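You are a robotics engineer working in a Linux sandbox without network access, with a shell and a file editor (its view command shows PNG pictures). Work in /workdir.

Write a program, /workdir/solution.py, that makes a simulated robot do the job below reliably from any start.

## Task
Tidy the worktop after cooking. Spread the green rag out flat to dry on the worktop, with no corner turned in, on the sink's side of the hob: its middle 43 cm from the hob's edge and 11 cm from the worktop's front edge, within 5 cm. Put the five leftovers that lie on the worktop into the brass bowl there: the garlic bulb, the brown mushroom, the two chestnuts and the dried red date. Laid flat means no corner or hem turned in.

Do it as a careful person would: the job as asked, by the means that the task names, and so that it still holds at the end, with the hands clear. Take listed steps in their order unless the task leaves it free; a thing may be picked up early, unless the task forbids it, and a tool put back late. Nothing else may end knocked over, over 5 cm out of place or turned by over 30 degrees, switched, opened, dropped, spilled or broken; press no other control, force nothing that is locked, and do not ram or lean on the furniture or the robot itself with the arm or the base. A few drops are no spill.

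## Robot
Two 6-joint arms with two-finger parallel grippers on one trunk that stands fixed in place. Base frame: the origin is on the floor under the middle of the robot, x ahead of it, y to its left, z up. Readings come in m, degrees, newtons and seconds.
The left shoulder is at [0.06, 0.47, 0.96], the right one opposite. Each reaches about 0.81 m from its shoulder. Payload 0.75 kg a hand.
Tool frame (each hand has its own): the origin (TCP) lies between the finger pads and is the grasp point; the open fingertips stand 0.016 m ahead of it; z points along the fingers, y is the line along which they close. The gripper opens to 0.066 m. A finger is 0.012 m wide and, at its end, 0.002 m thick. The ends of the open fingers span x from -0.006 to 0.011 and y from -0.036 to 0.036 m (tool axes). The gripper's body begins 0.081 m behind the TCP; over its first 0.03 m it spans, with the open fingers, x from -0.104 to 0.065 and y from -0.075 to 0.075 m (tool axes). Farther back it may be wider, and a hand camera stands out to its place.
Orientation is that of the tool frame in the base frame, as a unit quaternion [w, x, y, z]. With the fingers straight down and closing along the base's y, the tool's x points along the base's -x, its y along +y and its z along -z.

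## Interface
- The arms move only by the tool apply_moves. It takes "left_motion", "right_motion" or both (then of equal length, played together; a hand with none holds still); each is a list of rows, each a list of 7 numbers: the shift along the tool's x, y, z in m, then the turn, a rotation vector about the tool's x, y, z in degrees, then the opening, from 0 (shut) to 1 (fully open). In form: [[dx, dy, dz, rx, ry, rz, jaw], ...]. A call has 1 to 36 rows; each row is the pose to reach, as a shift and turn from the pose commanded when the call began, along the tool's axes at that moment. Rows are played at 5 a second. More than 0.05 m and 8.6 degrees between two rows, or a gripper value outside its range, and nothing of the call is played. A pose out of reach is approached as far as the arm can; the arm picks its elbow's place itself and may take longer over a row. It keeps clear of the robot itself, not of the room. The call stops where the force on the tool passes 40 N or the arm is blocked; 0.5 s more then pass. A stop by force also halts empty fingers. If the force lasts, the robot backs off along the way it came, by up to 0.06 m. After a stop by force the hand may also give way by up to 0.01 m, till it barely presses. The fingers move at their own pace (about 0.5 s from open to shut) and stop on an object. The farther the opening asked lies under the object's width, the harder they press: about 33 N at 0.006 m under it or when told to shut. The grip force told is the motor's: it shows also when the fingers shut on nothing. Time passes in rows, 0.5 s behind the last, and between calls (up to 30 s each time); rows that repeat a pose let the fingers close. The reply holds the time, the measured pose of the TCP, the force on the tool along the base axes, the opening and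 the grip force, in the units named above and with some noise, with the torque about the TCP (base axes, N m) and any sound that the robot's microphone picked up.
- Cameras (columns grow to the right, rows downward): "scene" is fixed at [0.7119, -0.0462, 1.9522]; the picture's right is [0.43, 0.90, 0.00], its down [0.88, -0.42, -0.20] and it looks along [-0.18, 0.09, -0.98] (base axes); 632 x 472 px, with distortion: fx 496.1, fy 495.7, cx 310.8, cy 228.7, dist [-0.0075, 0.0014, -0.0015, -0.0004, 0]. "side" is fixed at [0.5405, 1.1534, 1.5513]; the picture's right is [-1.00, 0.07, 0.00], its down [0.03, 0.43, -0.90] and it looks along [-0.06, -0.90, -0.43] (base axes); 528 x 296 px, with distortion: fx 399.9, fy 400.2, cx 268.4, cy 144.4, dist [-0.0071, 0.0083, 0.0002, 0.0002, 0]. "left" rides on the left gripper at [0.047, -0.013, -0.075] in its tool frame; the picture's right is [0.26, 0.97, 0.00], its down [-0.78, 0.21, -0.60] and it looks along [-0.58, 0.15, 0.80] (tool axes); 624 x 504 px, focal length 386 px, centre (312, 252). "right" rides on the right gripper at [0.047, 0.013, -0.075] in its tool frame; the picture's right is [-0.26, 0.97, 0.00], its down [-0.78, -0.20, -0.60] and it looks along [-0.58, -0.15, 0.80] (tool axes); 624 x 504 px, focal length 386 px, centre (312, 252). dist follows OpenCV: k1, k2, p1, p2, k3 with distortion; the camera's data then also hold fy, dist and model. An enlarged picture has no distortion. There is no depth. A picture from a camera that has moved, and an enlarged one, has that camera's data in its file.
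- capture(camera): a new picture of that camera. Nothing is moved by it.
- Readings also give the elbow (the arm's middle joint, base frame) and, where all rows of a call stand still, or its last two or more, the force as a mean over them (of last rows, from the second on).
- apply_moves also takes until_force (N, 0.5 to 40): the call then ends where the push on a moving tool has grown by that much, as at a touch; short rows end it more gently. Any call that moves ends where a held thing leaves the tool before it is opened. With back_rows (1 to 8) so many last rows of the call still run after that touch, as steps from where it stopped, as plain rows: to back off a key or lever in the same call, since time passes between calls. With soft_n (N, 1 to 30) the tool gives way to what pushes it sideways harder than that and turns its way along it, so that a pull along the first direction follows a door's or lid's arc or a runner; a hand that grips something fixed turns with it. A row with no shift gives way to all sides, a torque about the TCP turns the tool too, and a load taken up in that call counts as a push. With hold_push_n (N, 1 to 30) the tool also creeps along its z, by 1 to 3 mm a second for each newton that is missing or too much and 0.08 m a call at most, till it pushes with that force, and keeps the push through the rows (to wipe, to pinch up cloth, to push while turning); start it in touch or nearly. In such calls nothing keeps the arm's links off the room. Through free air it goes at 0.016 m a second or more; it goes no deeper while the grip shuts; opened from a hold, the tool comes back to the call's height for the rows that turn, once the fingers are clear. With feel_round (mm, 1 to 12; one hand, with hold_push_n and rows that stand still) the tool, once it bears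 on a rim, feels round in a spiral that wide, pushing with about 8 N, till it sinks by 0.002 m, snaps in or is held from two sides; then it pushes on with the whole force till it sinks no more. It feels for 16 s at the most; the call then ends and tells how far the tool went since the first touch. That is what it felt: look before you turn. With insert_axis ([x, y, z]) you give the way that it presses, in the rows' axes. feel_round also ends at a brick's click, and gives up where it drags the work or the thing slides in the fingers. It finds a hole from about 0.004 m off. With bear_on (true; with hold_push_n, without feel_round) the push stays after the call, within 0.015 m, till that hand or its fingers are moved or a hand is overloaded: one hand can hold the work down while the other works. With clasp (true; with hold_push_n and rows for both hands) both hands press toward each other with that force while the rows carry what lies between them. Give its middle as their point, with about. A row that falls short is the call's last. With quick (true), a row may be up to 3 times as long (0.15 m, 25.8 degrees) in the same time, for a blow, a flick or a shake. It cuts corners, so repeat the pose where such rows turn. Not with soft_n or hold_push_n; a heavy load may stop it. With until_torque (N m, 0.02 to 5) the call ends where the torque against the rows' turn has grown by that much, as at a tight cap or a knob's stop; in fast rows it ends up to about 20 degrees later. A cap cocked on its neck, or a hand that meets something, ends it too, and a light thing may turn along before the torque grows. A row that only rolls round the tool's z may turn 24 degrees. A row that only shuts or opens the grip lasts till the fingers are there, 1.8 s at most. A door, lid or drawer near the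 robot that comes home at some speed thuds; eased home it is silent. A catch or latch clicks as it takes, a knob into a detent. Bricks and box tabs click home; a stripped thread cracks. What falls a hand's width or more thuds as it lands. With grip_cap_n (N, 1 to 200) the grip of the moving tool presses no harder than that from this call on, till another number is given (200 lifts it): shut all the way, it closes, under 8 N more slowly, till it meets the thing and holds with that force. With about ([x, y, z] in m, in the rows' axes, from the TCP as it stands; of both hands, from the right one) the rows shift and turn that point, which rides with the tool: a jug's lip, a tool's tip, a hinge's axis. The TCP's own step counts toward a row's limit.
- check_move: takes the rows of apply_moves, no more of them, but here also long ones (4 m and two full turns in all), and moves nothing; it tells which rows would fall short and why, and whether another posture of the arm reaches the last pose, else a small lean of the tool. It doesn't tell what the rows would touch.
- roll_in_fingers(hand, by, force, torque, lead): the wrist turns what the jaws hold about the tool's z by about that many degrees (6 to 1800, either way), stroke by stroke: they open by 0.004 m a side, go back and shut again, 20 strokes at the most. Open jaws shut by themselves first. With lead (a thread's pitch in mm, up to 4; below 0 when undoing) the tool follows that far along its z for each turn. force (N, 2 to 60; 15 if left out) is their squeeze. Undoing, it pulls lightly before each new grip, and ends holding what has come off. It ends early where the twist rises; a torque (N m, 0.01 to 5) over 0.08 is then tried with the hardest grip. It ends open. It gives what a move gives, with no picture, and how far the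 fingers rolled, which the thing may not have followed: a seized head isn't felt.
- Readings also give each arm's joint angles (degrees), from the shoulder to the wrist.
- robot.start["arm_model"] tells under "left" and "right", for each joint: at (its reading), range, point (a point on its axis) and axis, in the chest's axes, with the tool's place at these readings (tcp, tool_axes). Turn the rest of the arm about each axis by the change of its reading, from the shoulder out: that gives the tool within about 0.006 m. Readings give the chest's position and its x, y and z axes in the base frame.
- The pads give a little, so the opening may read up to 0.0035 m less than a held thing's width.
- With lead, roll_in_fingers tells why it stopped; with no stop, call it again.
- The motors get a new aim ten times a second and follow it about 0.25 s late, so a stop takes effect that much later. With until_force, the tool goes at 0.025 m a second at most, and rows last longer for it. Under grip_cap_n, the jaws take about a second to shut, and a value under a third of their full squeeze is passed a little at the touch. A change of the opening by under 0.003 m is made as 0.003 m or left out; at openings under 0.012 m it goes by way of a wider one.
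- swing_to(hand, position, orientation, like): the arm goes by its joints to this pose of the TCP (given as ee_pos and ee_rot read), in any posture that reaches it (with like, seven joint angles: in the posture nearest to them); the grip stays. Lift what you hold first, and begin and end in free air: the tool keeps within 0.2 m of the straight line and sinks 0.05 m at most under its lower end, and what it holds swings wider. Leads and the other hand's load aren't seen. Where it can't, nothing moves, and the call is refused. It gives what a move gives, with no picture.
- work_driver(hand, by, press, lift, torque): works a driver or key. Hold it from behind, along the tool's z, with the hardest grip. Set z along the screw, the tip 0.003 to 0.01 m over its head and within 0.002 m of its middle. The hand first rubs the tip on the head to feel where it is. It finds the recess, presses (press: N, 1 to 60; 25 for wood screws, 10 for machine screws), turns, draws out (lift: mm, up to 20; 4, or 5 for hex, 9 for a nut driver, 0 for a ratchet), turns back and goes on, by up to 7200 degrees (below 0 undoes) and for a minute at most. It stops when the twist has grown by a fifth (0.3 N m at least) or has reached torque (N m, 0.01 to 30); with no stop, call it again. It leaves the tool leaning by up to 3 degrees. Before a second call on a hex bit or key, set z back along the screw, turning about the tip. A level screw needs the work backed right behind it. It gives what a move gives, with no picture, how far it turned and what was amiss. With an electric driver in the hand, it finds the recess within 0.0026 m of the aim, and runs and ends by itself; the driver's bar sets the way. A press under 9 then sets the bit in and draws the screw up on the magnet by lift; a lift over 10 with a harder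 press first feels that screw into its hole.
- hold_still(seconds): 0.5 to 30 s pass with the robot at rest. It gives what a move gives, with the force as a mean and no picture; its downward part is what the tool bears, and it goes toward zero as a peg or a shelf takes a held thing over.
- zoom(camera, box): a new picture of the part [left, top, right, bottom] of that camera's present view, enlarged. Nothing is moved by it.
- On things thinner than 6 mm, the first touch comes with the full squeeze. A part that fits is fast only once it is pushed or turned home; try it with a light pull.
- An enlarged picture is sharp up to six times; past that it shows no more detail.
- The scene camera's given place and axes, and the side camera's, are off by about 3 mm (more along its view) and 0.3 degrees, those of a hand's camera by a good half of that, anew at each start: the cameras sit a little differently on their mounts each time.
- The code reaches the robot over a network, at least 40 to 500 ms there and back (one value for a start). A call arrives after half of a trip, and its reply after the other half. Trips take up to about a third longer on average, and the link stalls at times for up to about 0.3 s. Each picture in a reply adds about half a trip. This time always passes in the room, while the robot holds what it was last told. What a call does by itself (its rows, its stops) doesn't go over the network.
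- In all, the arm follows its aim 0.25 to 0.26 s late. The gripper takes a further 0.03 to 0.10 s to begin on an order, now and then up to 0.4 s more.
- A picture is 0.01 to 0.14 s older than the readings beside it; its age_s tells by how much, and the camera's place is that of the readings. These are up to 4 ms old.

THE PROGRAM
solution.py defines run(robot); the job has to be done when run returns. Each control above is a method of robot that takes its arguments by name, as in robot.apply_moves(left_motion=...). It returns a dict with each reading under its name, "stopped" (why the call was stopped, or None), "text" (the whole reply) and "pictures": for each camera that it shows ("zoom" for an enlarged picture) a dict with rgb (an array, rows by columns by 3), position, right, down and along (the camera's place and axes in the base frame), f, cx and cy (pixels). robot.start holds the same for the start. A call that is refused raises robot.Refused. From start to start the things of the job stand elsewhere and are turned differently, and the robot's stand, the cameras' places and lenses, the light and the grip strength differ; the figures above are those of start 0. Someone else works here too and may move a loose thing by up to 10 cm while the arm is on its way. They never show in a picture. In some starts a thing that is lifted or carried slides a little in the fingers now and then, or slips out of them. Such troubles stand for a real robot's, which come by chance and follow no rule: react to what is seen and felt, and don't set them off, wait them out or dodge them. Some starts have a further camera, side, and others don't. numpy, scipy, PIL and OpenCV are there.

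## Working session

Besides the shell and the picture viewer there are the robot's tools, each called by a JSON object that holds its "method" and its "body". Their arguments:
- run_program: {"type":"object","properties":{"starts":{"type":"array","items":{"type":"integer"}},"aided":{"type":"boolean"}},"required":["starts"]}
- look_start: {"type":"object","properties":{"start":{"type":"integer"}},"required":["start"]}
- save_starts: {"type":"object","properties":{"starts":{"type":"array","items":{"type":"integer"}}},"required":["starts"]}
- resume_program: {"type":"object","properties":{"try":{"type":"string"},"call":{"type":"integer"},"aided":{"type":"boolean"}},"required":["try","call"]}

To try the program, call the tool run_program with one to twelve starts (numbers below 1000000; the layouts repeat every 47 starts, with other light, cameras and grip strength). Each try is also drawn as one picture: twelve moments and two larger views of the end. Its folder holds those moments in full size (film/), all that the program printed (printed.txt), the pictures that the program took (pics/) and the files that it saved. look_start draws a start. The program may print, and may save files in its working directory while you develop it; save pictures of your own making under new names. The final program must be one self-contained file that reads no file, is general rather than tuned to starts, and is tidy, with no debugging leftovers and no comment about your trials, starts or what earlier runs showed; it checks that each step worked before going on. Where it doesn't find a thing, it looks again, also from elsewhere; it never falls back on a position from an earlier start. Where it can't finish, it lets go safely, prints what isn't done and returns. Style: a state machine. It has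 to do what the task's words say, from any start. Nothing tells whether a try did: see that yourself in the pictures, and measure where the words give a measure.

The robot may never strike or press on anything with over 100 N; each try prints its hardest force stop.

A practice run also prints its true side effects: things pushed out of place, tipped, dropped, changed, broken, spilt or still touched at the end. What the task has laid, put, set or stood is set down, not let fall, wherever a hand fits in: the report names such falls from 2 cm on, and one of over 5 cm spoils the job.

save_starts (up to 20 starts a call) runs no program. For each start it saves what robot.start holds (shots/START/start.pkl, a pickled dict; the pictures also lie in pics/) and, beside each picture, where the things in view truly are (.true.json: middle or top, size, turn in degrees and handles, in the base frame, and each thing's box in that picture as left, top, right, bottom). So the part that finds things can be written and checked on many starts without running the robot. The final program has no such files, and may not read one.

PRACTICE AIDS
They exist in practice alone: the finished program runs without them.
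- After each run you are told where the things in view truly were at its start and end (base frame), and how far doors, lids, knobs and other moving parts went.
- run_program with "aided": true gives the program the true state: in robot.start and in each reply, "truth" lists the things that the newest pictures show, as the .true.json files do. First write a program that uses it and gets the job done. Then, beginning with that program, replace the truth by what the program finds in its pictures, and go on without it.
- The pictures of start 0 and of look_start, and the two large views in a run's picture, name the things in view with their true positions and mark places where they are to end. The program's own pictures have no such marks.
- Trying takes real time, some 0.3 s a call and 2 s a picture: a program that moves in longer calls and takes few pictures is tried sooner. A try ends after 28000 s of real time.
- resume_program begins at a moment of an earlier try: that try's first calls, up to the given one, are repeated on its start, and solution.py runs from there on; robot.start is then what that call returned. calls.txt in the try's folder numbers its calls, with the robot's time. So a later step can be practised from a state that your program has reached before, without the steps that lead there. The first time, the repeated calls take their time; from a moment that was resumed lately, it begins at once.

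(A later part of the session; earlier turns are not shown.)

View /workdir/runs/060_start701/film.png

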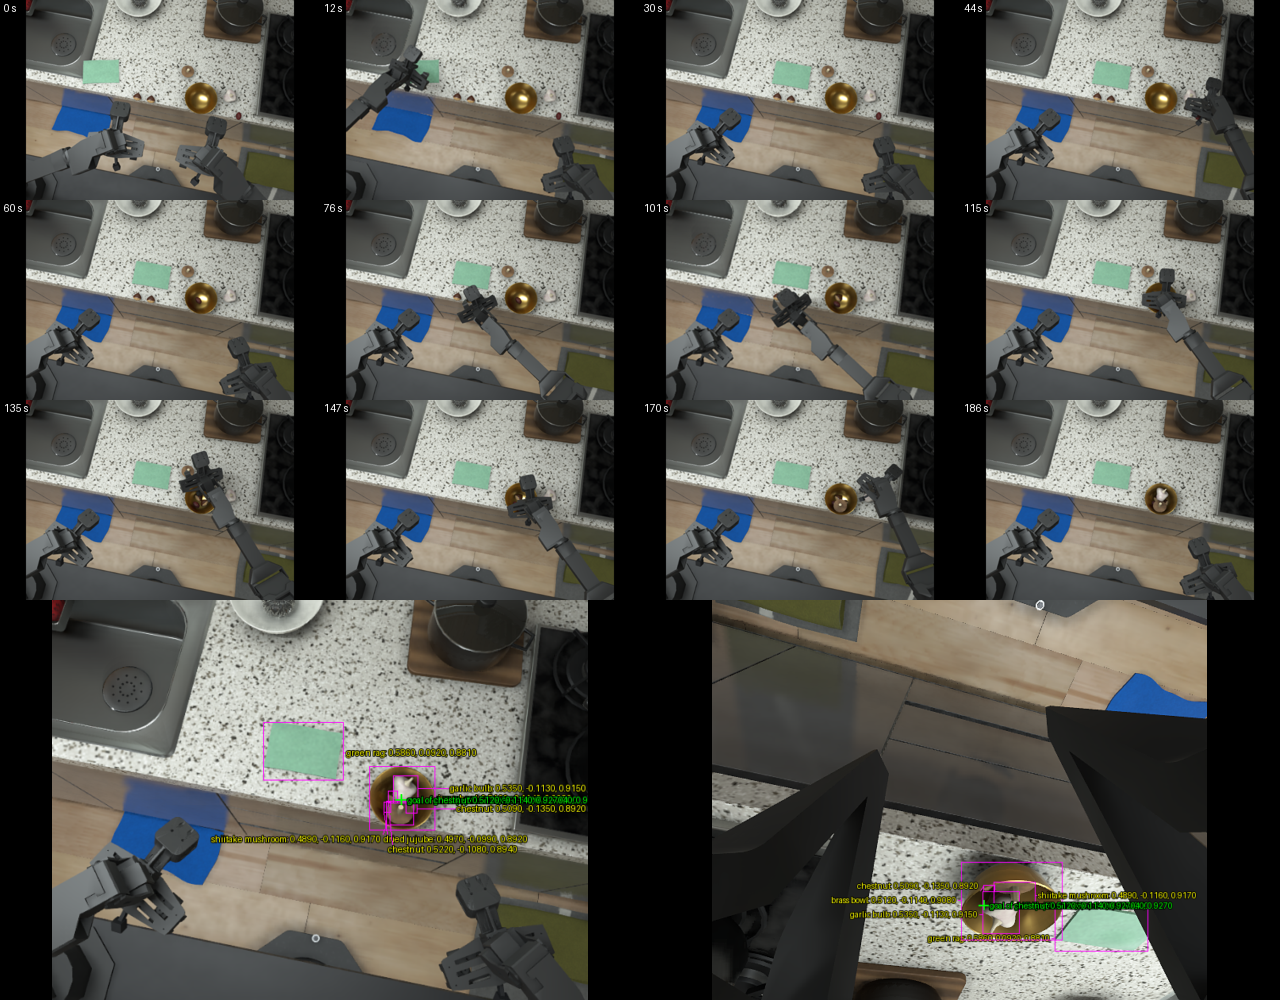

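```bash
cd /workdir && sed -n 330,760p solution.py
```

```text
        if scores.max() < 0.06:
            raise NotSeen("the worktop's front edge isn't in view")
        self.corner = np.array([offsets[offset], 0.0])
        self.inward, self.along = heading(turns[turn]), heading(90 + turns[turn])

    def find_hob(self, sheet, masks):
        """Seen from the bare stretch, the hob is the nearest band of dark glass."""
        lengths = np.arange(-0.7, 0.7, 0.002)
        strip = self.place(np.arange(0.07, 0.2, 0.004)[:, None], lengths[None, :])
        glass, bare = (opened(sheet.read(masks[colour], strip).mean(axis=0, keepdims=True) > 0.7, 6)[0]
                       for colour in ("dark", "plain"))
        if not (glass.any() and bare.any()):
            raise NotSeen("the hob isn't in view")
        middle = np.median(lengths[bare])
        edge = min(lengths[glass], key=lambda along: abs(along - middle))
        self.corner += self.along * edge
        self.along *= np.sign(middle - edge)
        self.corner += self.along * HOB_RIM

    def measured(self, xy):
        """How far places lie behind the front edge and from the hob."""
        return (xy - self.corner) @ np.array([self.inward, self.along]).T

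    def place(self, from_front, from_hob):
        return self.corner + np.multiply.outer(from_front, self.inward) + np.multiply.outer(from_hob, self.along)

    def area(self, from_front, from_hob):
        """The places at all combinations of these distances."""
        return self.place(*combinations(from_front, from_hob))


class Scene:
    """The things that pictures taken from one place show on the worktop."""

    def __init__(self, worktop, sheet, pictures):
        self.worktop, self.sheet, self.eye = worktop, sheet, pictures[0]["position"]
        self.masks = colour_masks(mosaic(sheet, pictures))
        self.on_top = worktop.measured(sheet.xy)[..., 0] > 0
        self.bowl, bowl_mask = self.find_bowl()
        self.rag, rag_mask = self.find_rag()
        self.bare = largest(opened(closed(self.masks["plain"], 5) | grown(rag_mask | bowl_mask, 10), 10)) & self.on_top
        zone = self.sheet.filled(hull(sheet.xy[self.bare])) & (depths(~self.bare) < 40)
        self.loose = self.find_leftovers(LEFTOVERS, grown(zone, 12) & ~grown(bowl_mask, 1), 0.0)
        # In the bowl the small things form a heap, on which the big ones rest.
        heap = opened(closed(opened(self.masks["redder than brass"] & (depths(bowl_mask) > 20), 1), 3), 4)
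        self.heap = self.true_places(sheet.xy[heap], HEAP_TOP)
        self.gathered = self.find_leftovers((MUSHROOM, GARLIC), depths(bowl_mask) > 4, 0.75 * HEAP_TOP)
        for thing in self.loose:
            self.bare |= grown(sheet.filled(thing.outline), 12) & self.on_top

    @property
    def things(self):
        """All that stands on the worktop itself."""
        return [thing for thing in (self.bowl, self.rag, *self.loose) if thing is not None]

    def adopt(self, thing):
        """Takes in a thing that was seen from elsewhere, and tells whether it is new."""
        if any(other.kind is not RAG and length(other.centre - thing.centre) < other.kind.outer
               or other.kind is thing.kind and thing.kind.count == 1 for other in self.things):
            return False
        if thing.kind is BOWL:
            self.bowl = thing
        elif thing.kind is RAG:
            self.rag = thing
        else:
            self.loose.append(thing)
        return True

    def true_places(self, xy, height):
        """Where points this high are, that seem to lie at these places of the worktop."""
        return xy + (self.eye[:2] - xy) * height / (self.eye[2] - TOP)

    def find_bowl(self):
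        radius = BOWL.outer / (1 - BOWL.height / (self.eye[2] - TOP)) / self.sheet.cell
        reach = np.arange(-int(radius) - 6, int(radius) + 7)
        beyond = np.hypot(*np.meshgrid(reach, reach)) - radius
        inside, outside = (-6 < beyond) & (beyond < 0), (0 <= beyond) & (beyond < 5)
        index, score = best_match(self.masks["brass"], inside / inside.sum() - outside / outside.sum())
        if score < 0.35:
            return None, np.zeros_like(self.on_top)
        seen_at = self.sheet.place(index)
        bowl = Thing(BOWL, circle(self.true_places(seen_at, BOWL.height), BOWL.outer))
        return bowl, self.sheet.distances(seen_at) < radius * self.sheet.cell + 0.001

    def find_rag(self):
        mask = largest(opened(self.masks["green"], 3))
        if mask.sum() < 3000:
            return None, mask
        return Thing(RAG, self.true_places(hull(self.sheet.xy[mask]), RAG.height)), mask

    def find_leftovers(self, kinds, zone, base):
        things, warm = [], opened(closed(self.masks["warm"] & self.on_top, 2), 3)
        for kind in kinds:
            # A wooden floor has the mushroom's colour.
            own = self.masks[kind.colour] & (self.on_top | (kind is not MUSHROOM or base > 0))
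            for _ in range(kind.count):
                pattern = disc(round(kind.inner / self.sheet.cell))
                index, share = best_match(own & zone, pattern / pattern.sum())
                if share < 0.4:
                    break
                near = self.sheet.distances(self.sheet.place(index)) < kind.outer + 0.003
                body = largest(opened(closed((own | warm & (kind is CHESTNUT)) & near & zone, 3), 3))
                if body.sum() < 0.5 * pattern.sum():
                    break
                outline = hull(self.sheet.xy[grown(body, 1)])
                if length(sides(outline)[0]) < 1.4 * kind.inner:
                    break
                things.append(Thing(kind, self.true_places(outline, base + kind.waist), base))
                footprint = self.sheet.filled(outline)
                zone = zone & ~footprint
                if kind is MUSHROOM:
                    things[-1].stem = self.find_stem(things[-1], footprint)
        return things

    def find_stem(self, mushroom, cap):
        """Where the stem stands, if it points up."""
        end = largest(opened(self.masks["cream"] & (depths(cap) > 4), 2))
        if end.sum() < 20:
            return None
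        top = self.true_places(self.sheet.xy[end].mean(axis=0), mushroom.base + STEM_TOP)
        return (top + mushroom.centre) / 2 if np.linalg.norm(top - mushroom.centre) < 0.008 else None


def lies_flat(rag):
    """Whether the rag has its full size and fills the corners of the rectangle round it."""
    gaps = length(box(rag.outline)[:, None] - traced(rag.outline, 300)).min(axis=1)
    return gaps.max() < 0.011 and np.all(length(np.array(sides(rag.outline))) > np.subtract(RAG_SIZE, 0.01))


def fingers_in(masks):
    return grown(opened(masks["dark"], 8), 4)


def in_full_view(thing, picture):
    """Whether neither the rim of a hand's picture nor the fingers cut off a part of a thing."""
    free = np.pad(~fingers_in(colour_masks(np.float32(balanced(picture)), 3))[1:-1, 1:-1], 1)
    columns, rows = np.clip(project(picture, thing.ring(0.004)), 0, np.array(free.shape[::-1]) - 1).astype(int).T
    return free[rows, columns].mean() > 0.9


def still_there(thing, picture, load=None):
    """Whether a picture shows a thing just inside its outline, where neither the fingers nor their load hide it."""
    masks = colour_masks(np.float32(balanced(picture)), 3)
    own = masks[thing.kind.colour]
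    if thing.kind not in (RAG, GARLIC):
        own = own | ~masks["pale"] & ~masks["dark"]
    hidden = fingers_in(masks)
    if load is not None:
        hidden |= cv2.fillConvexPoly(np.zeros(own.shape, np.uint8), np.int32(hull(project(picture, load))), 1) > 0
    inset = {BOWL: 0.014, GARLIC: 0.009}.get(thing.kind, 0.005)
    pixels = project(picture, thing.ring(-inset)).round().astype(int)
    columns, rows = pixels[np.all((pixels >= 0) & (pixels < own.shape[::-1]), axis=1)].T
    shown = closed(own, 6)[rows, columns][~hidden[rows, columns]]
    return np.sum(~shown) <= max(5, 0.4 * len(shown))

# ---------------------------------------------------------------- where a hand truly is

class SpeckleMap:
    """The worktop's speckles as the scene camera sees them; locates a hand's camera on them."""

    PATCH, STRIDE = 14, 14

    def __init__(self, sheet, pictures):
        self.sheet = sheet
        total, weights = 0.0, 1e-9
        for picture in pictures:
            view, seen, _ = sheet.view(picture, gray(picture))
            weight = (picture["f"] / 1000) ** 4
            total, weights = total + weight * self.speckles(view, seen), weights + weight * seen
        self.pattern = (total / weights).astype(np.float32)

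    @staticmethod
    def speckles(view, seen):
        fine, coarse = (blurred(view * seen, s) / (blurred(seen, s) + 1e-4) for s in (1, 6))
        return (fine - coarse) / (coarse + 10) * seen

    def matches(self, picture, reach):
        """Points of the worktop and the pixels that show them, sought within reach cells."""
        image = blurred(gray(picture), 0.8)
        fingers = grown(opened(blurred(image, 2) < 0.4 * np.percentile(image, 85), 10), 4)
        view, seen, pixels = self.sheet.view(picture, image)
        rays = self.sheet.points - picture["position"]
        seen &= self.sheet.view(picture, fingers.astype(np.uint8))[0] == 0
        seen &= np.sum(rays ** 2, axis=-1) < 0.003 * picture["f"] * -rays[..., 2]
        pattern, half = self.speckles(view, seen), self.PATCH
        whole = cv2.erode(seen.astype(np.uint8), np.ones((2 * half + 1,) * 2), borderValue=0)
        points, shown = [], []
        for i, j in np.argwhere(whole[::self.STRIDE, ::self.STRIDE]) * self.STRIDE:
            patch = pattern[i - half:i + half + 1, j - half:j + half + 1]
            if patch.std() < 0.015:
                continue
            a, b = max(0, i - half - reach), max(0, j - half - reach)
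            area = self.pattern[a:i + half + reach + 1, b:j + half + reach + 1]
            score = cv2.matchTemplate(area, patch, cv2.TM_CCOEFF_NORMED)
            _, best, _, (v, u) = cv2.minMaxLoc(score)
            if best < 0.5 or not (0 < u < score.shape[0] - 1 and 0 < v < score.shape[1] - 1):
                continue
            before = np.array([score[u - 1, v], score[u, v - 1]])
            after = np.array([score[u + 1, v], score[u, v + 1]])
            peak = [a + half + u, b + half + v] + (after - before) / (4 * best - 2 * (before + after) + 1e-9)
            points.append(above(self.sheet.place(peak), 0.0))
            shown.append(pixels[i, j])
        return np.array(points), np.array(shown, float)

    @staticmethod
    def fitted(picture, points, pixels, scatter):
        """The picture with its camera moved to show the points at these pixels; the less, the more they scatter."""
        sights = np.c_[(pixels - [picture["cx"], picture["cy"]]) / picture["f"], np.ones(len(pixels))]
        sights = sights / length(sights)[:, None] @ camera_axes(picture).T
        likely = np.repeat([0.012, 0.08], 3)

        def misses(change):
            rays = points - picture["position"] - change[:3]
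            lengths = length(rays)[:, None]
            off = (sights @ rotation(change[3:]).T - rays / lengths) / (scatter * (0.0004 / lengths + 0.001))
            return np.r_[np.arcsinh(off).ravel(), change / likely]

        change = least_squares(misses, np.zeros(6), x_scale=likely).x
        return moved_camera(picture, picture["position"] + change[:3], rotation(change[3:]) @ camera_axes(picture))

    def locate(self, expected, reach):
        """The picture with its camera's true pose, or None if the speckles give none within reach of that expected."""
        picture = expected
        for span, tolerance in ((reach, 8), (10, 4), (8, 3), (6, 2.5), (6, 2.5)):
            points, pixels = self.matches(picture, span)
            if len(points) < 16:
                return None
            _, agree = cv2.findHomography(points[:, :2] * 1000, pixels, cv2.RANSAC, tolerance)
            if agree is None or agree.sum() < 12:
                return None
            before, agree = picture, agree.ravel() > 0
            picture = self.fitted(picture, points[agree], pixels[agree], 4 if tolerance == 8 else 1)
            if length(picture["position"] - expected["position"]) > (reach + 6) * self.sheet.cell:
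                return None
            if tolerance < 8 and length(picture["position"] - before["position"]) < 0.001:
                return picture if agree.sum() >= max(30, 0.7 * len(points)) else None
        return None

    def seek(self, picture):
        """Locates a camera whose aim may be far off, by trying aims all round the given one."""
        for aim in sorted(np.transpose(combinations([-8, -4, 0, 4, 8], [-7, 0, 7], [-8, 0, 8])), key=length):
            axes = camera_axes(picture) @ rotation(np.radians(aim))
            found = self.locate(moved_camera(picture, picture["position"], axes), 40)
            if found is not None:
                return found
        return None

# ---------------------------------------------------------------- the arms

JOINTS = [0, 1, 3, 4, 5, 6]
FULL_OPENING = 0.066
LINK, WRIST_TO_TCP = 0.303, 0.2     # lengths of upper arm and forearm, and of the hand
EASY_STRETCH = 0.584                # from shoulder to wrist; beyond it friction may read like a collision
FULL_STRETCH = 0.6
# How far off the readings may be, as six joint angles and a shift: at first, and anew after a long move.
FIRST_DOUBT = np.r_[np.radians([0.5, 0.7, 0.7, 4, 3, 3]), [0.005] * 3]
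DRIFT = np.r_[np.radians([0.1, 0.1, 0.1, 0.6, 0.4, 0.4]), [0.001] * 3]


class Halted(Exception):
    """A move ended before its last row."""


class Arm:
    """One arm, moved in true poses: it allows for its joints' friction and their misreading."""

    def __init__(self, robot, hand):
        self.robot, self.hand = robot, hand
        model, chest = robot.start["arm_model"][hand], np.array(robot.start["chest position"])
        self.model_angles = np.radians(model["at"])[JOINTS]
        self.pivots = np.array(model["point"])[JOINTS] + chest
        self.axes = np.array(model["axis"])[JOINTS]
        self.axes /= np.linalg.norm(self.axes, axis=1, keepdims=True)
        self.model_place = np.array(model["tcp"]) + chest
        self.model_axes = Rotation.from_matrix(np.transpose(model["tool_axes"])).as_matrix()
        self.shoulder = self.pivots[1]
        self.excess, self.ways = np.zeros(6), np.zeros(6)
        # What the reading misses, its covariance, and the joint angles at the last look that told it.
        self.error, self.doubt, self.sighted_at = np.zeros(9), None, None
        self.jaw, self.reach, self.stalls = FULL_OPENING, EASY_STRETCH, 0
        place, axes = self.read(robot.start)
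        self.command, self.command_guessed = self.hanging_from(), False
        camera = robot.start["pictures"][hand]
        self.mount, self.aim = axes.T @ (camera["position"] - place), axes.T @ camera_axes(camera)

    def distance(self, places):
        return length(places[..., :2] - self.shoulder[:2])

    def bearing(self, places):
        return bearing(places[..., :2] - self.shoulder[:2])

    def posture(self, places, axes):
        """How far the wrist is from the shoulder, and by how many degrees it bends down."""
        wrist = places - self.error[6:] - WRIST_TO_TCP * axes[..., 2] - self.shoulder
        stretch = length(wrist)
        forearm = np.arcsin(wrist[..., 2] / stretch) - np.arccos(np.minimum(stretch / (2 * LINK), 1))
        ahead = np.sum(axes[..., :2, 2] * wrist[..., :2], axis=-1) / length(wrist[..., :2])
        return stretch, np.degrees(forearm - np.arctan2(axes[..., 2, 2], ahead))

    def within_reach(self, place, axes):
        """The place, drawn level toward the shoulder if the arm would be too straight there."""
        wrist = place - self.error[6:] - WRIST_TO_TCP * axes[:, 2] - self.shoulder
        beyond = max(0.0, 1 - np.sqrt((self.reach + 0.004) ** 2 - wrist[2] ** 2) / length(wrist[:2]))
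        return place - beyond * wrist * [1, 1, 0]

    @property
    def shut(self):
        return self.jaw == 0

    def holds(self):
        return self.shut and self.opening > 0.004 and self.squeeze > 1.5

    def lead(self, angles, ways):
        """How far the command must lead joints that turn these ways, against weight and friction."""
        place, axes, _ = self.forward(angles)
        out = self.distance(place - WRIST_TO_TCP * axes[:, 2]) - 0.5
        sag = [0.04, -1.42 - 5.3 * out, 0.05, -0.19, -0.17, 0.1]
        friction = [0.16, 1.18 + 0.8 * out, 0.55, 0.11, 0.28, 0.18]
        return np.radians(sag + ways * friction)

    def hanging_from(self):
        """The command from which the arm would have sagged to where it is."""
        return self.forward(self.angles + np.radians([0, -0.55, 0, 0, 0, 0]))[:2]

    def forward(self, angles):
        """The tool's place, its axes and the Jacobian at these joint angles."""
        turn, shift, axes, pivots = np.eye(3), np.zeros(3), [], []
        joints = rotation(self.axes * (angles - self.model_angles)[:, None])
        for joint, axis, pivot in zip(joints, self.axes, self.pivots):
            axes.append(turn @ axis)
            pivots.append(turn @ pivot + shift)
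            shift, turn = shift + turn @ (pivot - joint @ pivot), turn @ joint
        place = turn @ self.model_place + shift
        return place, turn @ self.model_axes, np.c_[np.cross(axes, place - np.array(pivots)), axes].T

    def inverse(self, place, axes, angles):
        for _ in range(30):
            at, turned, jacobian = self.forward(angles)
            miss = np.r_[place - at, rotation_vector(axes @ turned.T)]
            if np.abs(miss).max() < 1e-5:
                break
            step = np.linalg.solve(jacobian.T @ jacobian + 1e-5 * np.eye(6), jacobian.T @ miss)
            angles = angles + step * min(1.0, 0.3 / np.abs(step).max())
            angles[2] = max(angles[2], np.radians(12))
        return angles

    def read(self, reply):
        w, x, y, z = reply[self.hand + "_ee_rot"]
        pose = np.array(reply[self.hand + "_ee_pos"]), Rotation.from_quat([x, y, z, w]).as_matrix()
        self.angles = self.inverse(*pose, np.radians(reply[self.hand + "_joint angles"])[JOINTS])
        self.opening, self.squeeze = reply[self.hand + "_opening"], reply[self.hand + "_finger_force"]
        return pose

    @property
    def lag(self):
        """How far each joint trails its command."""
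        return np.clip(self.inverse(*self.command, self.angles) - self.angles, -0.09, 0.09)

    @property
    def pose(self):
        place, axes, _ = self.forward(self.angles + self.error[:6])
        return place + self.error[6:], axes

    def pose_behind(self, picture):
        axes = Rotation.from_matrix(camera_axes(picture) @ self.aim.T).as_matrix()
        return picture["position"] - axes @ self.mount, axes

    def look(self, speckles):
        """Corrects the arm's pose from its camera, and gives the picture."""
        picture = self.robot.capture(camera=self.hand)["pictures"][self.hand]
        self.angles = self.inverse(*self.pose_behind(picture), self.angles)
        place, axes = self.pose
        expected = moved_camera(picture, place + axes @ self.mount, axes @ self.aim)
        if self.sighted_at is None:
            found = speckles.seek(picture)
        else:
            found = speckles.locate(expected, 14) or speckles.locate(expected, 40)
        if found is None:
            return expected
        self.correct(*self.pose_behind(found))
        return found

    def correct(self, true_place, true_axes):
        """A Kalman update of the reading's error."""
        if self.sighted_at is None:
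            self.error, self.doubt = np.zeros(9), np.diag(FIRST_DOUBT ** 2)
        else:
            self.doubt += np.diag(((0.3 + min(1.0, length(self.angles - self.sighted_at))) * DRIFT) ** 2)
        noise = np.diag(np.r_[[0.0002] * 3, [0.001] * 3] ** 2)
        before = self.error
        for _ in range(3):
            place, axes, jacobian = self.forward(self.angles + self.error[:6])
            effect = np.c_[jacobian, np.eye(6, 3)]
            miss = np.r_[true_place - place - self.error[6:], rotation_vector(true_axes @ axes.T)]
            gain = self.doubt @ effect.T @ np.linalg.inv(effect @ self.doubt @ effect.T + noise)
            self.error = before + gain @ (miss + effect @ (self.error - before))
        self.doubt = self.doubt - gain @ effect @ self.doubt
        self.sighted_at = self.angles

    def course(self, poses, pace):
        """The joints' readings, row by row, along true poses; the rows get shorter toward the end."""
        poses = [self.pose, *poses]
        steps = [max(length(b[0] - a[0]), 0.2 * length(rotation_vector(b[1] @ a[1].T)), 1e-6)
                 for a, b in zip(poses, poses[1:])]
        way, marks, step = np.r_[0, np.cumsum(steps)], [sum(steps)], 0.003
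        while marks[0] > 1.3 * step:
            marks.insert(0, marks[0] - step)
            step = min(1.7 * step, pace)
        angles, course = self.angles + self.error[:6], []
        for mark in marks:
            leg = min(np.searchsorted(way, mark), len(steps)) - 1
            (place,), (axes,) = between(poses[leg], poses[leg + 1], [(mark - way[leg]) / steps[leg]])
            angles = self.inverse(self.within_reach(place, axes) - self.error[6:], axes, angles)
            course.append(angles - self.error[:6])
        return course

    def commands(self, course):
        """The poses to command, a row apart at most, for the joints to follow a course; and their last ways."""
        reached, lag, ways, commands = self.angles, self.lag, self.ways, [self.command]
        for angles in course:
            moving = np.abs(angles - reached) > np.radians(0.1)
            ways = np.where(moving, np.sign(angles - reached), ways)
            # What a joint lacked last time still holds if it goes on the same way.
            fading = np.exp(-length(angles - self.angles) / 0.5) * (ways == self.ways)
            lag = np.where(moving, self.lead(angles, ways) + fading * self.excess, lag)
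            reached = np.where(moving, angles, reached)
            last, goal = commands[-1], self.forward(reached + lag)[:2]
            size = max(length(goal[0] - last[0]) / 0.046, length(rotation_vector(goal[1] @ last[1].T)) / np.radians(8))
            commands += zip(*between(last, goal, np.linspace(0, 1, int(size) + 2)[1:]))
        return commands[1:], ways
```

{"method": "run_program", "body": {"starts": [702,706,710,714,718,722,726,730,734,738,742,746]}}

```text
start 702: the program ran to its end; ended at 252 s after 148 calls; force stops 0; side effects: none; picture: runs/061_start702/film.png
truly, at the start (base frame, m): green rag middle [0.56, 0.299, 0.881], its own corners [[0.495, 0.359, 0.881], [0.528, 0.216, 0.881], [0.625, 0.239, 0.881], [0.591, 0.381, 0.881]], 100% lying open; worktop top [0.64, -0.1, 0.88], turned -90.0 degrees; dried jujube middle [0.485, -0.275, 0.888], turned -90.0 degrees; brass bowl middle [0.515, -0.114, 0.908], turned -90.0 degrees; garlic bulb middle [0.562, -0.281, 0.898], turned 30.0 degrees; shiitake mushroom middle [0.562, 0.088, 0.897], turned -70.0 degrees; chestnut middle [0.485, 0.075, 0.89], turned -90.0 degrees; chestnut middle [0.485, 0.13, 0.89], turned -90.0 degrees
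truly, at the end (base frame, m): green rag middle [0.585, 0.089, 0.881], its own corners [[0.535, 0.162, 0.881], [0.536, 0.015, 0.881], [0.635, 0.016, 0.881], [0.633, 0.163, 0.881]], 100% lying open; worktop top [0.64, -0.1, 0.88], turned -90.0 degrees; brass bowl middle [0.515, -0.114, 0.908], turned -90.0 degrees; garlic bulb middle [0.495, -0.131, 0.915], turned 147.0 degrees; shiitake mushroom middle [0.529, -0.097, 0.918], turned -37.0 degrees; chestnut middle [0.531, -0.131, 0.896], turned -111.0 degrees; chestnut middle [0.508, -0.099, 0.896], turned -107.0 degrees
truly, parts that move: top kitchen drawer slides from 0 (shut) to 400 (open) mm: 0 at the start, 0 to 0 on the way, 0 at the end; tap lever turns from 0 (shut) to 55 (open) degrees: 0 at the start, 0 to 0 on the way, 0 at the end
The mushroom isn't where it was.
The rag is laid out and the leftovers are in the bowl.

start 706: the program ran to its end; ended at 245 s after 157 calls; force stops 0; side effects: none; picture: runs/061_start706/film.png
truly, at the start (base frame, m): green rag middle [0.56, 0.299, 0.881], its own corners [[0.495, 0.359, 0.881], [0.528, 0.216, 0.881], [0.625, 0.24, 0.881], [0.591, 0.381, 0.881]], 100% lying open; worktop top [0.64, -0.1, 0.88], turned -90.0 degrees; dried jujube middle [0.485, -0.275, 0.888], turned -90.0 degrees; brass bowl middle [0.515, -0.114, 0.908], turned -90.0 degrees; garlic bulb middle [0.572, -0.224, 0.898], turned -169.0 degrees; shiitake mushroom middle [0.538, 0.001, 0.897], turned -56.0 degrees; chestnut middle [0.485, 0.075, 0.89], turned -90.0 degrees; chestnut middle [0.485, 0.13, 0.89], turned -90.0 degrees
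truly, at the end (base frame, m): green rag middle [0.585, 0.091, 0.881], its own corners [[0.535, 0.164, 0.881], [0.536, 0.016, 0.881], [0.635, 0.019, 0.881], [0.633, 0.165, 0.881]], 100% lying open; worktop top [0.64, -0.1, 0.88], turned -90.0 degrees; dried jujube middle [0.503, -0.103, 0.892], turned -60.0 degrees; brass bowl middle [0.515, -0.114, 0.908], turned -90.0 degrees; garlic bulb middle [0.51, -0.144, 0.92], turned -136.0 degrees; shiitake mushroom middle [0.515, -0.091, 0.916], turned -51.0 degrees; chestnut middle [0.519, -0.124, 0.894], turned -116.0 degrees; chestnut middle [0.539, -0.114, 0.896], turned -98.0 degrees
truly, parts that move: top kitchen drawer slides from 0 (shut) to 400 (open) mm: 0 at the start, 0 to 0 on the way, 0 at the end; tap lever turns from 0 (shut) to 55 (open) degrees: 0 at the start, 0 to 0 on the way, 0 at the end
The rag is laid out and the leftovers are in the bowl.

start 710: the program ran to its end; ended at 238 s after 137 calls; force stops 0; side effects: chestnut was let fall 2 cm into its place; picture: runs/061_start710/film.png
truly, at the start (base frame, m): green rag middle [0.56, 0.299, 0.881], its own corners [[0.495, 0.359, 0.881], [0.528, 0.216, 0.881], [0.625, 0.24, 0.881], [0.591, 0.381, 0.881]], 100% lying open; worktop top [0.64, -0.1, 0.88], turned -90.0 degrees; dried jujube middle [0.485, -0.275, 0.888], turned -90.0 degrees; brass bowl middle [0.515, -0.114, 0.908], turned -90.0 degrees; garlic bulb middle [0.594, -0.235, 0.898], turned -138.0 degrees; shiitake mushroom middle [0.518, 0.016, 0.897], turned -2.0 degrees; chestnut middle [0.485, 0.075, 0.89], turned -90.0 degrees; chestnut middle [0.485, 0.13, 0.89], turned -90.0 degrees
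truly, at the end (base frame, m): green rag middle [0.581, 0.092, 0.881], its own corners [[0.531, 0.166, 0.881], [0.532, 0.018, 0.881], [0.631, 0.02, 0.881], [0.629, 0.165, 0.881]], 100% lying open; worktop top [0.64, -0.1, 0.88], turned -90.0 degrees; dried jujube middle [0.516, -0.115, 0.892], turned -66.0 degrees; brass bowl middle [0.515, -0.114, 0.908], turned -90.0 degrees; garlic bulb middle [0.498, -0.127, 0.912], turned -87.0 degrees; shiitake mushroom middle [0.543, -0.11, 0.932], turned 117.0 degrees; chestnut middle [0.534, -0.125, 0.896], turned -101.0 degrees; chestnut middle [0.535, -0.097, 0.9], turned -86.0 degrees
truly, parts that move: top kitchen drawer slides from 0 (shut) to 400 (open) mm: 0 at the start, 0 to 0 on the way, 0 at the end; tap lever turns from 0 (shut) to 55 (open) degrees: 0 at the start, 0 to 0 on the way, 0 at the end
The rag is laid out and the leftovers are in the bowl.

start 714: the program ran to its end; ended at 199 s after 135 calls; force stops 0; side effects: none; picture: runs/061_start714/film.png
truly, at the start (base frame, m): green rag middle [0.56, 0.249, 0.881], its own corners [[0.495, 0.309, 0.881], [0.528, 0.166, 0.881], [0.625, 0.19, 0.881], [0.591, 0.331, 0.881]], 100% lying open; worktop top [0.64, -0.15, 0.88], turned -90.0 degrees; dried jujube middle [0.485, -0.325, 0.888], turned -90.0 degrees; brass bowl middle [0.515, -0.164, 0.908], turned -90.0 degrees; garlic bulb middle [0.625, -0.182, 0.898], turned -168.0 degrees; shiitake mushroom middle [0.62, -0.011, 0.897], turned 27.0 degrees; chestnut middle [0.485, 0.025, 0.89], turned -90.0 degrees; chestnut middle [0.485, 0.08, 0.89], turned -90.0 degrees
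truly, at the end (base frame, m): green rag middle [0.588, 0.038, 0.881], its own corners [[0.535, 0.11, 0.881], [0.542, -0.037, 0.881], [0.641, -0.033, 0.881], [0.633, 0.113, 0.881]], 100% lying open; worktop top [0.64, -0.15, 0.88], turned -90.0 degrees; dried jujube middle [0.518, -0.143, 0.892], turned -94.0 degrees; brass bowl middle [0.515, -0.164, 0.908], turned -90.0 degrees; garlic bulb middle [0.493, -0.176, 0.925], turned 133.0 degrees; shiitake mushroom middle [0.532, -0.147, 0.919], turned 17.0 degrees; chestnut middle [0.501, -0.171, 0.894], turned -83.0 degrees; chestnut middle [0.525, -0.179, 0.896], turned -141.0 degrees
truly, parts that move: top kitchen drawer slides from 0 (shut) to 400 (open) mm: 0 at the start, 0 to 0 on the way, 0 at the end; middle kitchen drawer slides from 0 (shut) to 400 (open) mm: 0 at the start, 0 to 0 on the way, 0 at the end; tap lever turns from 0 (shut) to 55 (open) degrees: 0 at the start, 0 to 0 on the way, 0 at the end
The rag is laid out and the leftovers are in the bowl.

start 718: the program ran to its end; ended at 243 s after 145 calls; force stops 0; side effects: none; picture: runs/061_start718/film.png
truly, at the start (base frame, m): green rag middle [0.61, 0.249, 0.881], its own corners [[0.545, 0.309, 0.881], [0.578, 0.166, 0.881], [0.675, 0.19, 0.881], [0.641, 0.331, 0.881]], 100% lying open; worktop top [0.69, -0.15, 0.88], turned -90.0 degrees; dried jujube middle [0.535, -0.325, 0.888], turned -90.0 degrees; brass bowl middle [0.565, -0.164, 0.908], turned -90.0 degrees; garlic bulb middle [0.593, -0.28, 0.898], turned 96.0 degrees; shiitake mushroom middle [0.609, 0.029, 0.897], turned -45.0 degrees; chestnut middle [0.535, 0.025, 0.89], turned -90.0 degrees; chestnut middle [0.535, 0.08, 0.89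], turned -90.0 degrees
truly, at the end (base frame, m): green rag middle [0.637, 0.041, 0.881], its own corners [[0.585, 0.113, 0.881], [0.59, -0.035, 0.881], [0.688, -0.031, 0.881], [0.683, 0.115, 0.881]], 100% lying open; worktop top [0.69, -0.15, 0.88], turned -90.0 degrees; dried jujube middle [0.584, -0.173, 0.892], turned -38.0 degrees; brass bowl middle [0.565, -0.164, 0.908], turned -90.0 degrees; garlic bulb middle [0.552, -0.179, 0.915], turned 41.0 degrees; shiitake mushroom middle [0.581, -0.146, 0.918], turned -17.0 degrees; chestnut middle [0.541, -0.154, 0.895], turned -105.0 degrees; chestnut middle [0.57, -0.161, 0.898], turned -111.0 degrees
truly, parts that move: top kitchen drawer slides from 0 (shut) to 400 (open) mm: 0 at the start, 0 to 0 on the way, 0 at the end; tap lever turns from 0 (shut) to 55 (open) degrees: 0 at the start, 0 to 0 on the way, 0 at the end
The mushroom isn't where it was.
The rag is laid out and the leftovers are in the bowl.

start 722: the program ran to its end; ended at 228 s after 138 calls; force stops 0; side effects: chestnut was let fall 3 cm into its place; picture: runs/061_start722/film.png
truly, at the start (base frame, m): green rag middle [0.56, 0.349, 0.881], its own corners [[0.495, 0.409, 0.881], [0.528, 0.266, 0.881], [0.625, 0.29, 0.881], [0.591, 0.431, 0.881]], 100% lying open; worktop top [0.64, -0.05, 0.88], turned -90.0 degrees; dried jujube middle [0.485, -0.225, 0.888], turned -90.0 degrees; brass bowl middle [0.515, -0.064, 0.908], turned -90.0 degrees; garlic bulb middle [0.564, -0.233, 0.898], turned -87.0 degrees; shiitake mushroom middle [0.559, 0.049, 0.897], turned -51.0 degrees; chestnut middle [0.485, 0.125, 0.89], turned -90.0 degrees; chestnut middle [0.485, 0.18, 0.89], turned -90.0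 degrees
truly, at the end (base frame, m): green rag middle [0.587, 0.144, 0.881], its own corners [[0.536, 0.217, 0.881], [0.538, 0.07, 0.881], [0.637, 0.072, 0.881], [0.634, 0.218, 0.881]], 100% lying open; worktop top [0.64, -0.05, 0.88], turned -90.0 degrees; dried jujube middle [0.511, -0.044, 0.892], turned -63.0 degrees; brass bowl middle [0.515, -0.064, 0.908], turned -90.0 degrees; garlic bulb middle [0.507, -0.085, 0.924], turned -56.0 degrees; shiitake mushroom middle [0.529, -0.047, 0.917], turned -12.0 degrees; chestnut middle [0.532, -0.064, 0.894], turned -86.0 degrees; chestnut middle [0.49, -0.066, 0.896], turned -47.0 degrees
truly, parts that move: top kitchen drawer slides from 0 (shut) to 400 (open) mm: 0 at the start, 0 to 0 on the way, 0 at the end; tap lever turns from 0 (shut) to 55 (open) degrees: 0 at the start, 0 to 0 on the way, 0 at the end
The rag is laid out and the leftovers are in the bowl.

start 726: the program ran to its end; ended at 207 s after 135 calls; force stops 0; side effects: chestnut was let fall 3 cm into its place; picture: runs/061_start726/film.png
truly, at the start (base frame, m): green rag middle [0.56, 0.349, 0.881], its own corners [[0.495, 0.409, 0.881], [0.528, 0.266, 0.881], [0.625, 0.29, 0.881], [0.591, 0.431, 0.881]], 100% lying open; worktop top [0.64, -0.05, 0.88], turned -90.0 degrees; dried jujube middle [0.485, -0.225, 0.888], turned -90.0 degrees; brass bowl middle [0.515, -0.064, 0.908], turned -90.0 degrees; garlic bulb middle [0.571, -0.204, 0.898], turned -171.0 degrees; shiitake mushroom middle [0.551, 0.117, 0.897], turned -33.0 degrees; chestnut middle [0.485, 0.125, 0.89], turned -90.0 degrees; chestnut middle [0.485, 0.18, 0.89], turned -90.0 degrees
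truly, at the end (base frame, m): green rag middle [0.587, 0.141, 0.881], its own corners [[0.535, 0.214, 0.881], [0.539, 0.066, 0.881], [0.638, 0.07, 0.881], [0.633, 0.216, 0.881]], 100% lying open; worktop top [0.64, -0.05, 0.88], turned -90.0 degrees; dried jujube middle [0.517, -0.047, 0.892], turned -46.0 degrees; brass bowl middle [0.515, -0.064, 0.908], turned -90.0 degrees; garlic bulb middle [0.488, -0.074, 0.917], turned 172.0 degrees; shiitake mushroom middle [0.533, -0.053, 0.916], turned -7.0 degrees; chestnut middle [0.523, -0.082, 0.894], turned -120.0 degrees; chestnut middle [0.521, -0.096, 0.908], turned -126.0 degrees
truly, parts that move: top kitchen drawer slides from 0 (shut) to 400 (open) mm: 0 at the start, 0 to 0 on the way, 0 at the end; tap lever turns from 0 (shut) to 55 (open) degrees: 0 at the start, 0 to 0 on the way, 0 at the end
The rag is laid out and the leftovers are in the bowl.

start 730: the program ran to its end; ended at 282 s after 189 calls; force stops 0; side effects: none; picture: runs/061_start730/film.png
truly, at the start (base frame, m): green rag middle [0.61, 0.299, 0.881], its own corners [[0.545, 0.359, 0.881], [0.578, 0.216, 0.881], [0.675, 0.24, 0.881], [0.641, 0.381, 0.881]], 100% lying open; worktop top [0.69, -0.1, 0.88], turned -90.0 degrees; dried jujube middle [0.535, -0.275, 0.888], turned -90.0 degrees; brass bowl middle [0.565, -0.114, 0.908], turned -90.0 degrees; garlic bulb middle [0.677, -0.192, 0.898], turned 72.0 degrees; shiitake mushroom middle [0.611, 0.052, 0.897], turned 157.0 degrees; chestnut middle [0.535, 0.075, 0.89], turned -90.0 degrees; chestnut middle [0.535, 0.13, 0.89], turned -90.0 degrees
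truly, at the end (base frame, m): green rag middle [0.634, 0.098, 0.881], its own corners [[0.581, 0.169, 0.881], [0.588, 0.022, 0.881], [0.687, 0.027, 0.881], [0.679, 0.172, 0.881]], 100% lying open; worktop top [0.69, -0.1, 0.88], turned -90.0 degrees; dried jujube middle [0.556, -0.131, 0.892], turned -80.0 degrees; brass bowl middle [0.565, -0.114, 0.908], turned -90.0 degrees; garlic bulb middle [0.548, -0.13, 0.918], turned 38.0 degrees; shiitake mushroom middle [0.583, -0.101, 0.919], turned 175.0 degrees; chestnut middle [0.578, -0.109, 0.894], turned -79.0 degrees; chestnut middle [0.539, -0.108, 0.895], turned -110.0 degrees
truly, parts that move: top kitchen drawer slides from 0 (shut) to 400 (open) mm: 0 at the start, 0 to 0 on the way, 0 at the end; tap lever turns from 0 (shut) to 55 (open) degrees: 0 at the start, 0 to 0 on the way, 0 at the end
The fingers don't get down round the chestnut.
The rag is laid out and the leftovers are in the bowl.

start 734: the program ran to its end; ended at 232 s after 137 calls; force stops 0; side effects: garlic bulb was let fall 3 cm into its place; picture: runs/061_start734/film.png
truly, at the start (base frame, m): green rag middle [0.61, 0.249, 0.881], its own corners [[0.545, 0.309, 0.881], [0.578, 0.166, 0.881], [0.675, 0.189, 0.881], [0.641, 0.331, 0.881]], 100% lying open; worktop top [0.69, -0.15, 0.88], turned -90.0 degrees; dried jujube middle [0.535, -0.325, 0.888], turned -90.0 degrees; brass bowl middle [0.565, -0.164, 0.908], turned -90.0 degrees; garlic bulb middle [0.613, -0.267, 0.898], turned -176.0 degrees; shiitake mushroom middle [0.602, -0.027, 0.897], turned 39.0 degrees; chestnut middle [0.535, 0.025, 0.89], turned -90.0 degrees; chestnut middle [0.535, 0.08, 0.89], turned -90.0 degrees
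truly, at the end (base frame, m): green rag middle [0.634, 0.052, 0.881], its own corners [[0.581, 0.123, 0.881], [0.589, -0.025, 0.881], [0.688, -0.018, 0.881], [0.679, 0.128, 0.881]], 100% lying open; worktop top [0.69, -0.15, 0.88], turned -90.0 degrees; dried jujube middle [0.552, -0.146, 0.892], turned -59.0 degrees; brass bowl middle [0.565, -0.164, 0.908], turned -90.0 degrees; garlic bulb middle [0.558, -0.188, 0.908], turned 176.0 degrees; shiitake mushroom middle [0.582, -0.147, 0.92], turned 103.0 degrees; chestnut middle [0.576, -0.162, 0.894], turned -110.0 degrees; chestnut middle [0.547, -0.167, 0.899], turned -108.0 degrees
truly, parts that move: top kitchen drawer slides from 0 (shut) to 400 (open) mm: 0 at the start, 0 to 0 on the way, 0 at the end; tap lever turns from 0 (shut) to 55 (open) degrees: 0 at the start, 0 to 0 on the way, 0 at the end
The rag is laid out and the leftovers are in the bowl.

start 738: the program ran to its end; ended at 300 s after 156 calls; force stops 0; side effects: none; picture: runs/061_start738/film.png
truly, at the start (base frame, m): green rag middle [0.56, 0.199, 0.881], its own corners [[0.495, 0.259, 0.881], [0.528, 0.116, 0.881], [0.625, 0.139, 0.881], [0.591, 0.281, 0.881]], 100% lying open; worktop top [0.64, -0.2, 0.88], turned -90.0 degrees; dried jujube middle [0.485, -0.375, 0.888], turned -90.0 degrees; brass bowl middle [0.515, -0.214, 0.908], turned -90.0 degrees; garlic bulb middle [0.532, -0.323, 0.898], turned 81.0 degrees; shiitake mushroom middle [0.598, -0.071, 0.897], turned 5.0 degrees; chestnut middle [0.485, -0.025, 0.89], turned -90.0 degrees; chestnut middle [0.485, 0.03, 0.89], turned -90.0 degrees; tap spout middle [0.823, 0.518, 1.136], turned to 0.0 degrees (shut -35.0, open 70.0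)
truly, at the end (base frame, m): green rag middle [0.578, -0.013, 0.881], its own corners [[0.495, 0.017, 0.881], [0.582, -0.103, 0.881], [0.66, -0.043, 0.881], [0.574, 0.075, 0.881]], 100% lying open; worktop top [0.64, -0.2, 0.88], turned -90.0 degrees; dried jujube middle [0.522, -0.198, 0.892], turned -106.0 degrees; brass bowl middle [0.515, -0.214, 0.908], turned -90.0 degrees; garlic bulb middle [0.488, -0.206, 0.917], turned 132.0 degrees; shiitake mushroom middle [0.536, -0.207, 0.919], turned -39.0 degrees; chestnut middle [0.533, -0.227, 0.894], turned -142.0 degrees; chestnut middle [0.506, -0.216, 0.894], turned -76.0 degrees
truly, parts that move: tap spout turns from -35 (shut) to 70 (open) degrees: 0 at the start, 0 to 0 on the way, 0 at the end; top kitchen drawer slides from 0 (shut) to 400 (open) mm: 0 at the start, 0 to 0 on the way, 0 at the end; tap lever turns from 0 (shut) to 55 (open) degrees: 0 at the start, 0 to 0 on the way, 0 at the end
The mushroom isn't where it was.
The rag is laid out and the leftovers are in the bowl.

start 742: the program ran to its end; ended at 212 s after 138 calls; force stops 0; side effects: chestnut was let fall 2 cm into its place; picture: runs/061_start742/film.png
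truly, at the start (base frame, m): green rag middle [0.56, 0.299, 0.881], its own corners [[0.495, 0.359, 0.881], [0.528, 0.216, 0.881], [0.625, 0.24, 0.881], [0.591, 0.381, 0.881]], 100% lying open; worktop top [0.64, -0.1, 0.88], turned -90.0 degrees; dried jujube middle [0.485, -0.275, 0.888], turned -90.0 degrees; brass bowl middle [0.515, -0.114, 0.908], turned -90.0 degrees; garlic bulb middle [0.565, -0.287, 0.898], turned -150.0 degrees; shiitake mushroom middle [0.552, 0.031, 0.897], turned 67.0 degrees; chestnut middle [0.485, 0.075, 0.89], turned -90.0 degrees; chestnut middle [0.485, 0.13, 0.89], turned -90.0 degrees
truly, at the end (base frame, m): green rag middle [0.584, 0.099, 0.881], its own corners [[0.535, 0.173, 0.881], [0.535, 0.026, 0.881], [0.633, 0.024, 0.881], [0.633, 0.171, 0.881]], 100% lying open; worktop top [0.64, -0.1, 0.88], turned -90.0 degrees; dried jujube middle [0.511, -0.126, 0.892], turned -55.0 degrees; brass bowl middle [0.515, -0.114, 0.908], turned -90.0 degrees; garlic bulb middle [0.49, -0.126, 0.913], turned 148.0 degrees; shiitake mushroom middle [0.529, -0.098, 0.914], turned 112.0 degrees; chestnut middle [0.536, -0.129, 0.895], turned -160.0 degrees; chestnut middle [0.506, -0.098, 0.894], turned -44.0 degrees
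truly, parts that move: top kitchen drawer slides from 0 (shut) to 400 (open) mm: 0 at the start, 0 to 0 on the way, 0 at the end; tap lever turns from 0 (shut) to 55 (open) degrees: 0 at the start, 0 to 0 on the way, 0 at the end
The rag is laid out and the leftovers are in the bowl.

start 746: the program ran to its end; ended at 195 s after 139 calls; force stops 0; side effects: none; picture: runs/061_start746/film.png
truly, at the start (base frame, m): green rag middle [0.56, 0.249, 0.881], its own corners [[0.495, 0.309, 0.881], [0.528, 0.166, 0.881], [0.625, 0.189, 0.881], [0.591, 0.331, 0.881]], 100% lying open; worktop top [0.64, -0.15, 0.88], turned -90.0 degrees; dried jujube middle [0.485, -0.325, 0.888], turned -90.0 degrees; brass bowl middle [0.515, -0.164, 0.908], turned -90.0 degrees; garlic bulb middle [0.571, -0.322, 0.898], turned 1.0 degrees; shiitake mushroom middle [0.556, -0.027, 0.897], turned 145.0 degrees; chestnut middle [0.485, 0.025, 0.89], turned -90.0 degrees; chestnut middle [0.485, 0.08, 0.89], turned -90.0 degrees
truly, at the end (base frame, m): green rag middle [0.585, 0.038, 0.881], its own corners [[0.534, 0.111, 0.881], [0.536, -0.037, 0.881], [0.635, -0.035, 0.881], [0.633, 0.112, 0.881]], 100% lying open; worktop top [0.64, -0.15, 0.88], turned -90.0 degrees; dried jujube middle [0.526, -0.147, 0.892], turned -89.0 degrees; brass bowl middle [0.515, -0.164, 0.908], turned -90.0 degrees; garlic bulb middle [0.512, -0.186, 0.918], turned 25.0 degrees; shiitake mushroom middle [0.531, -0.147, 0.918], turned 168.0 degrees; chestnut middle [0.502, -0.174, 0.894], turned -81.0 degrees; chestnut middle [0.531, -0.172, 0.894], turned -48.0 degrees
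truly, parts that move: top kitchen drawer slides from 0 (shut) to 400 (open) mm: 0 at the start, 0 to 0 on the way, 0 at the end; tap lever turns from 0 (shut) to 55 (open) degrees: 0 at the start, 0 to 0 on the way, 0 at the end
The rag is laid out and the leftovers are in the bowl.
```

```bash
cd /workdir && ls runs/061_start702/ runs/061_start702/film; ls runs/061_start702/pics | grep png | tr '\n' ' '; echo; cat t_bowls.py
```

```text
runs/061_start702/:
calls.txt
film
film.png
pics
printed.txt
solution.py

runs/061_start702/film:
00_0s.png
01_23s.png
02_37s.png
03_60s.png
04_83s.png
05_95s.png
06_112s.png
07_136s.png
08_156s.png
09_191s.png
10_222s.png
11_252s.png
000_left.png 000_right.png 000_scene.png 000_side.png 003_scene.png 004_scene.png 005_zoom.png 006_zoom.png 007_zoom.png 008_left.png 009_right.png 012_left.png 016_scene.png 017_zoom.png 018_zoom.png 019_zoom.png 022_left.png 023_scene.png 029_scene.png 031_left.png 032_scene.png 039_scene.png 040_zoom.png 041_zoom.png 042_zoom.png 045_left.png 046_scene.png 054_scene.png 055_zoom.png 056_zoom.png 057_zoom.png 059_right.png 061_scene.png 068_scene.png 070_right.png 071_scene.png 079_scene.png 080_zoom.png 081_zoom.png 082_zoom.png 085_right.png 086_scene.png 090_scene.png 092_right.png 093_scene.png 100_scene.png 101_zoom.png 102_zoom.png 103_zoom.png 106_right.png 107_scene.png 111_scene.png 113_right.png 114_scene.png 121_scene.png 122_zoom.png 123_zoom.png 124_zoom.png 127_right.png 128_scene.png 134_scene.png 136_right.png 137_scene.png 143_scene.png 144_zoom.png 145_zoom.png 146_zoom.png 148_right.png 149_scene.png 154_scene.png 156_right.png 157_scene.png 163_scene.png 164_zoom.png 165_zoom.png 166_zoom.png 
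# the bowl before and after the last things went in
import cv2,numpy as np,glob,sys,re,ast
rows=[]
for d in sys.argv[2:]:
    L=[l for l in open(f'runs/{d}/debug.txt') if l.startswith('SURVEY')]
    fs=sorted(glob.glob(f'runs/{d}/survey*.jpg'))[-int(sys.argv[1]):]
    ims=[]
    for f in fs:
        im=cv2.imread(f); h=cv2.cvtColor(im,cv2.COLOR_BGR2HSV)
        m=((h[...,0]>14)&(h[...,0]<28)&(h[...,1]>150)).astype(np.uint8); m[255:]=0
        k=cv2.getStructuringElement(cv2.MORPH_ELLIPSE,(125,125)).astype(np.float32)
        sc=cv2.filter2D(m.astype(np.float32),-1,k); y,x=np.unravel_index(sc.argmax(),sc.shape)
        c=cv2.getRectSubPix(im,(150,150),(float(x),float(y))); ims.append(cv2.resize(c,None,fx=1.7,fy=1.7,interpolation=cv2.INTER_CUBIC))
    col=np.vstack(ims); cv2.putText(col,d[-3:],(3,18),0,.6,(0,0,255),2); rows.append(col)
cv2.imwrite('v/bowls.png',np.hstack(rows))
```

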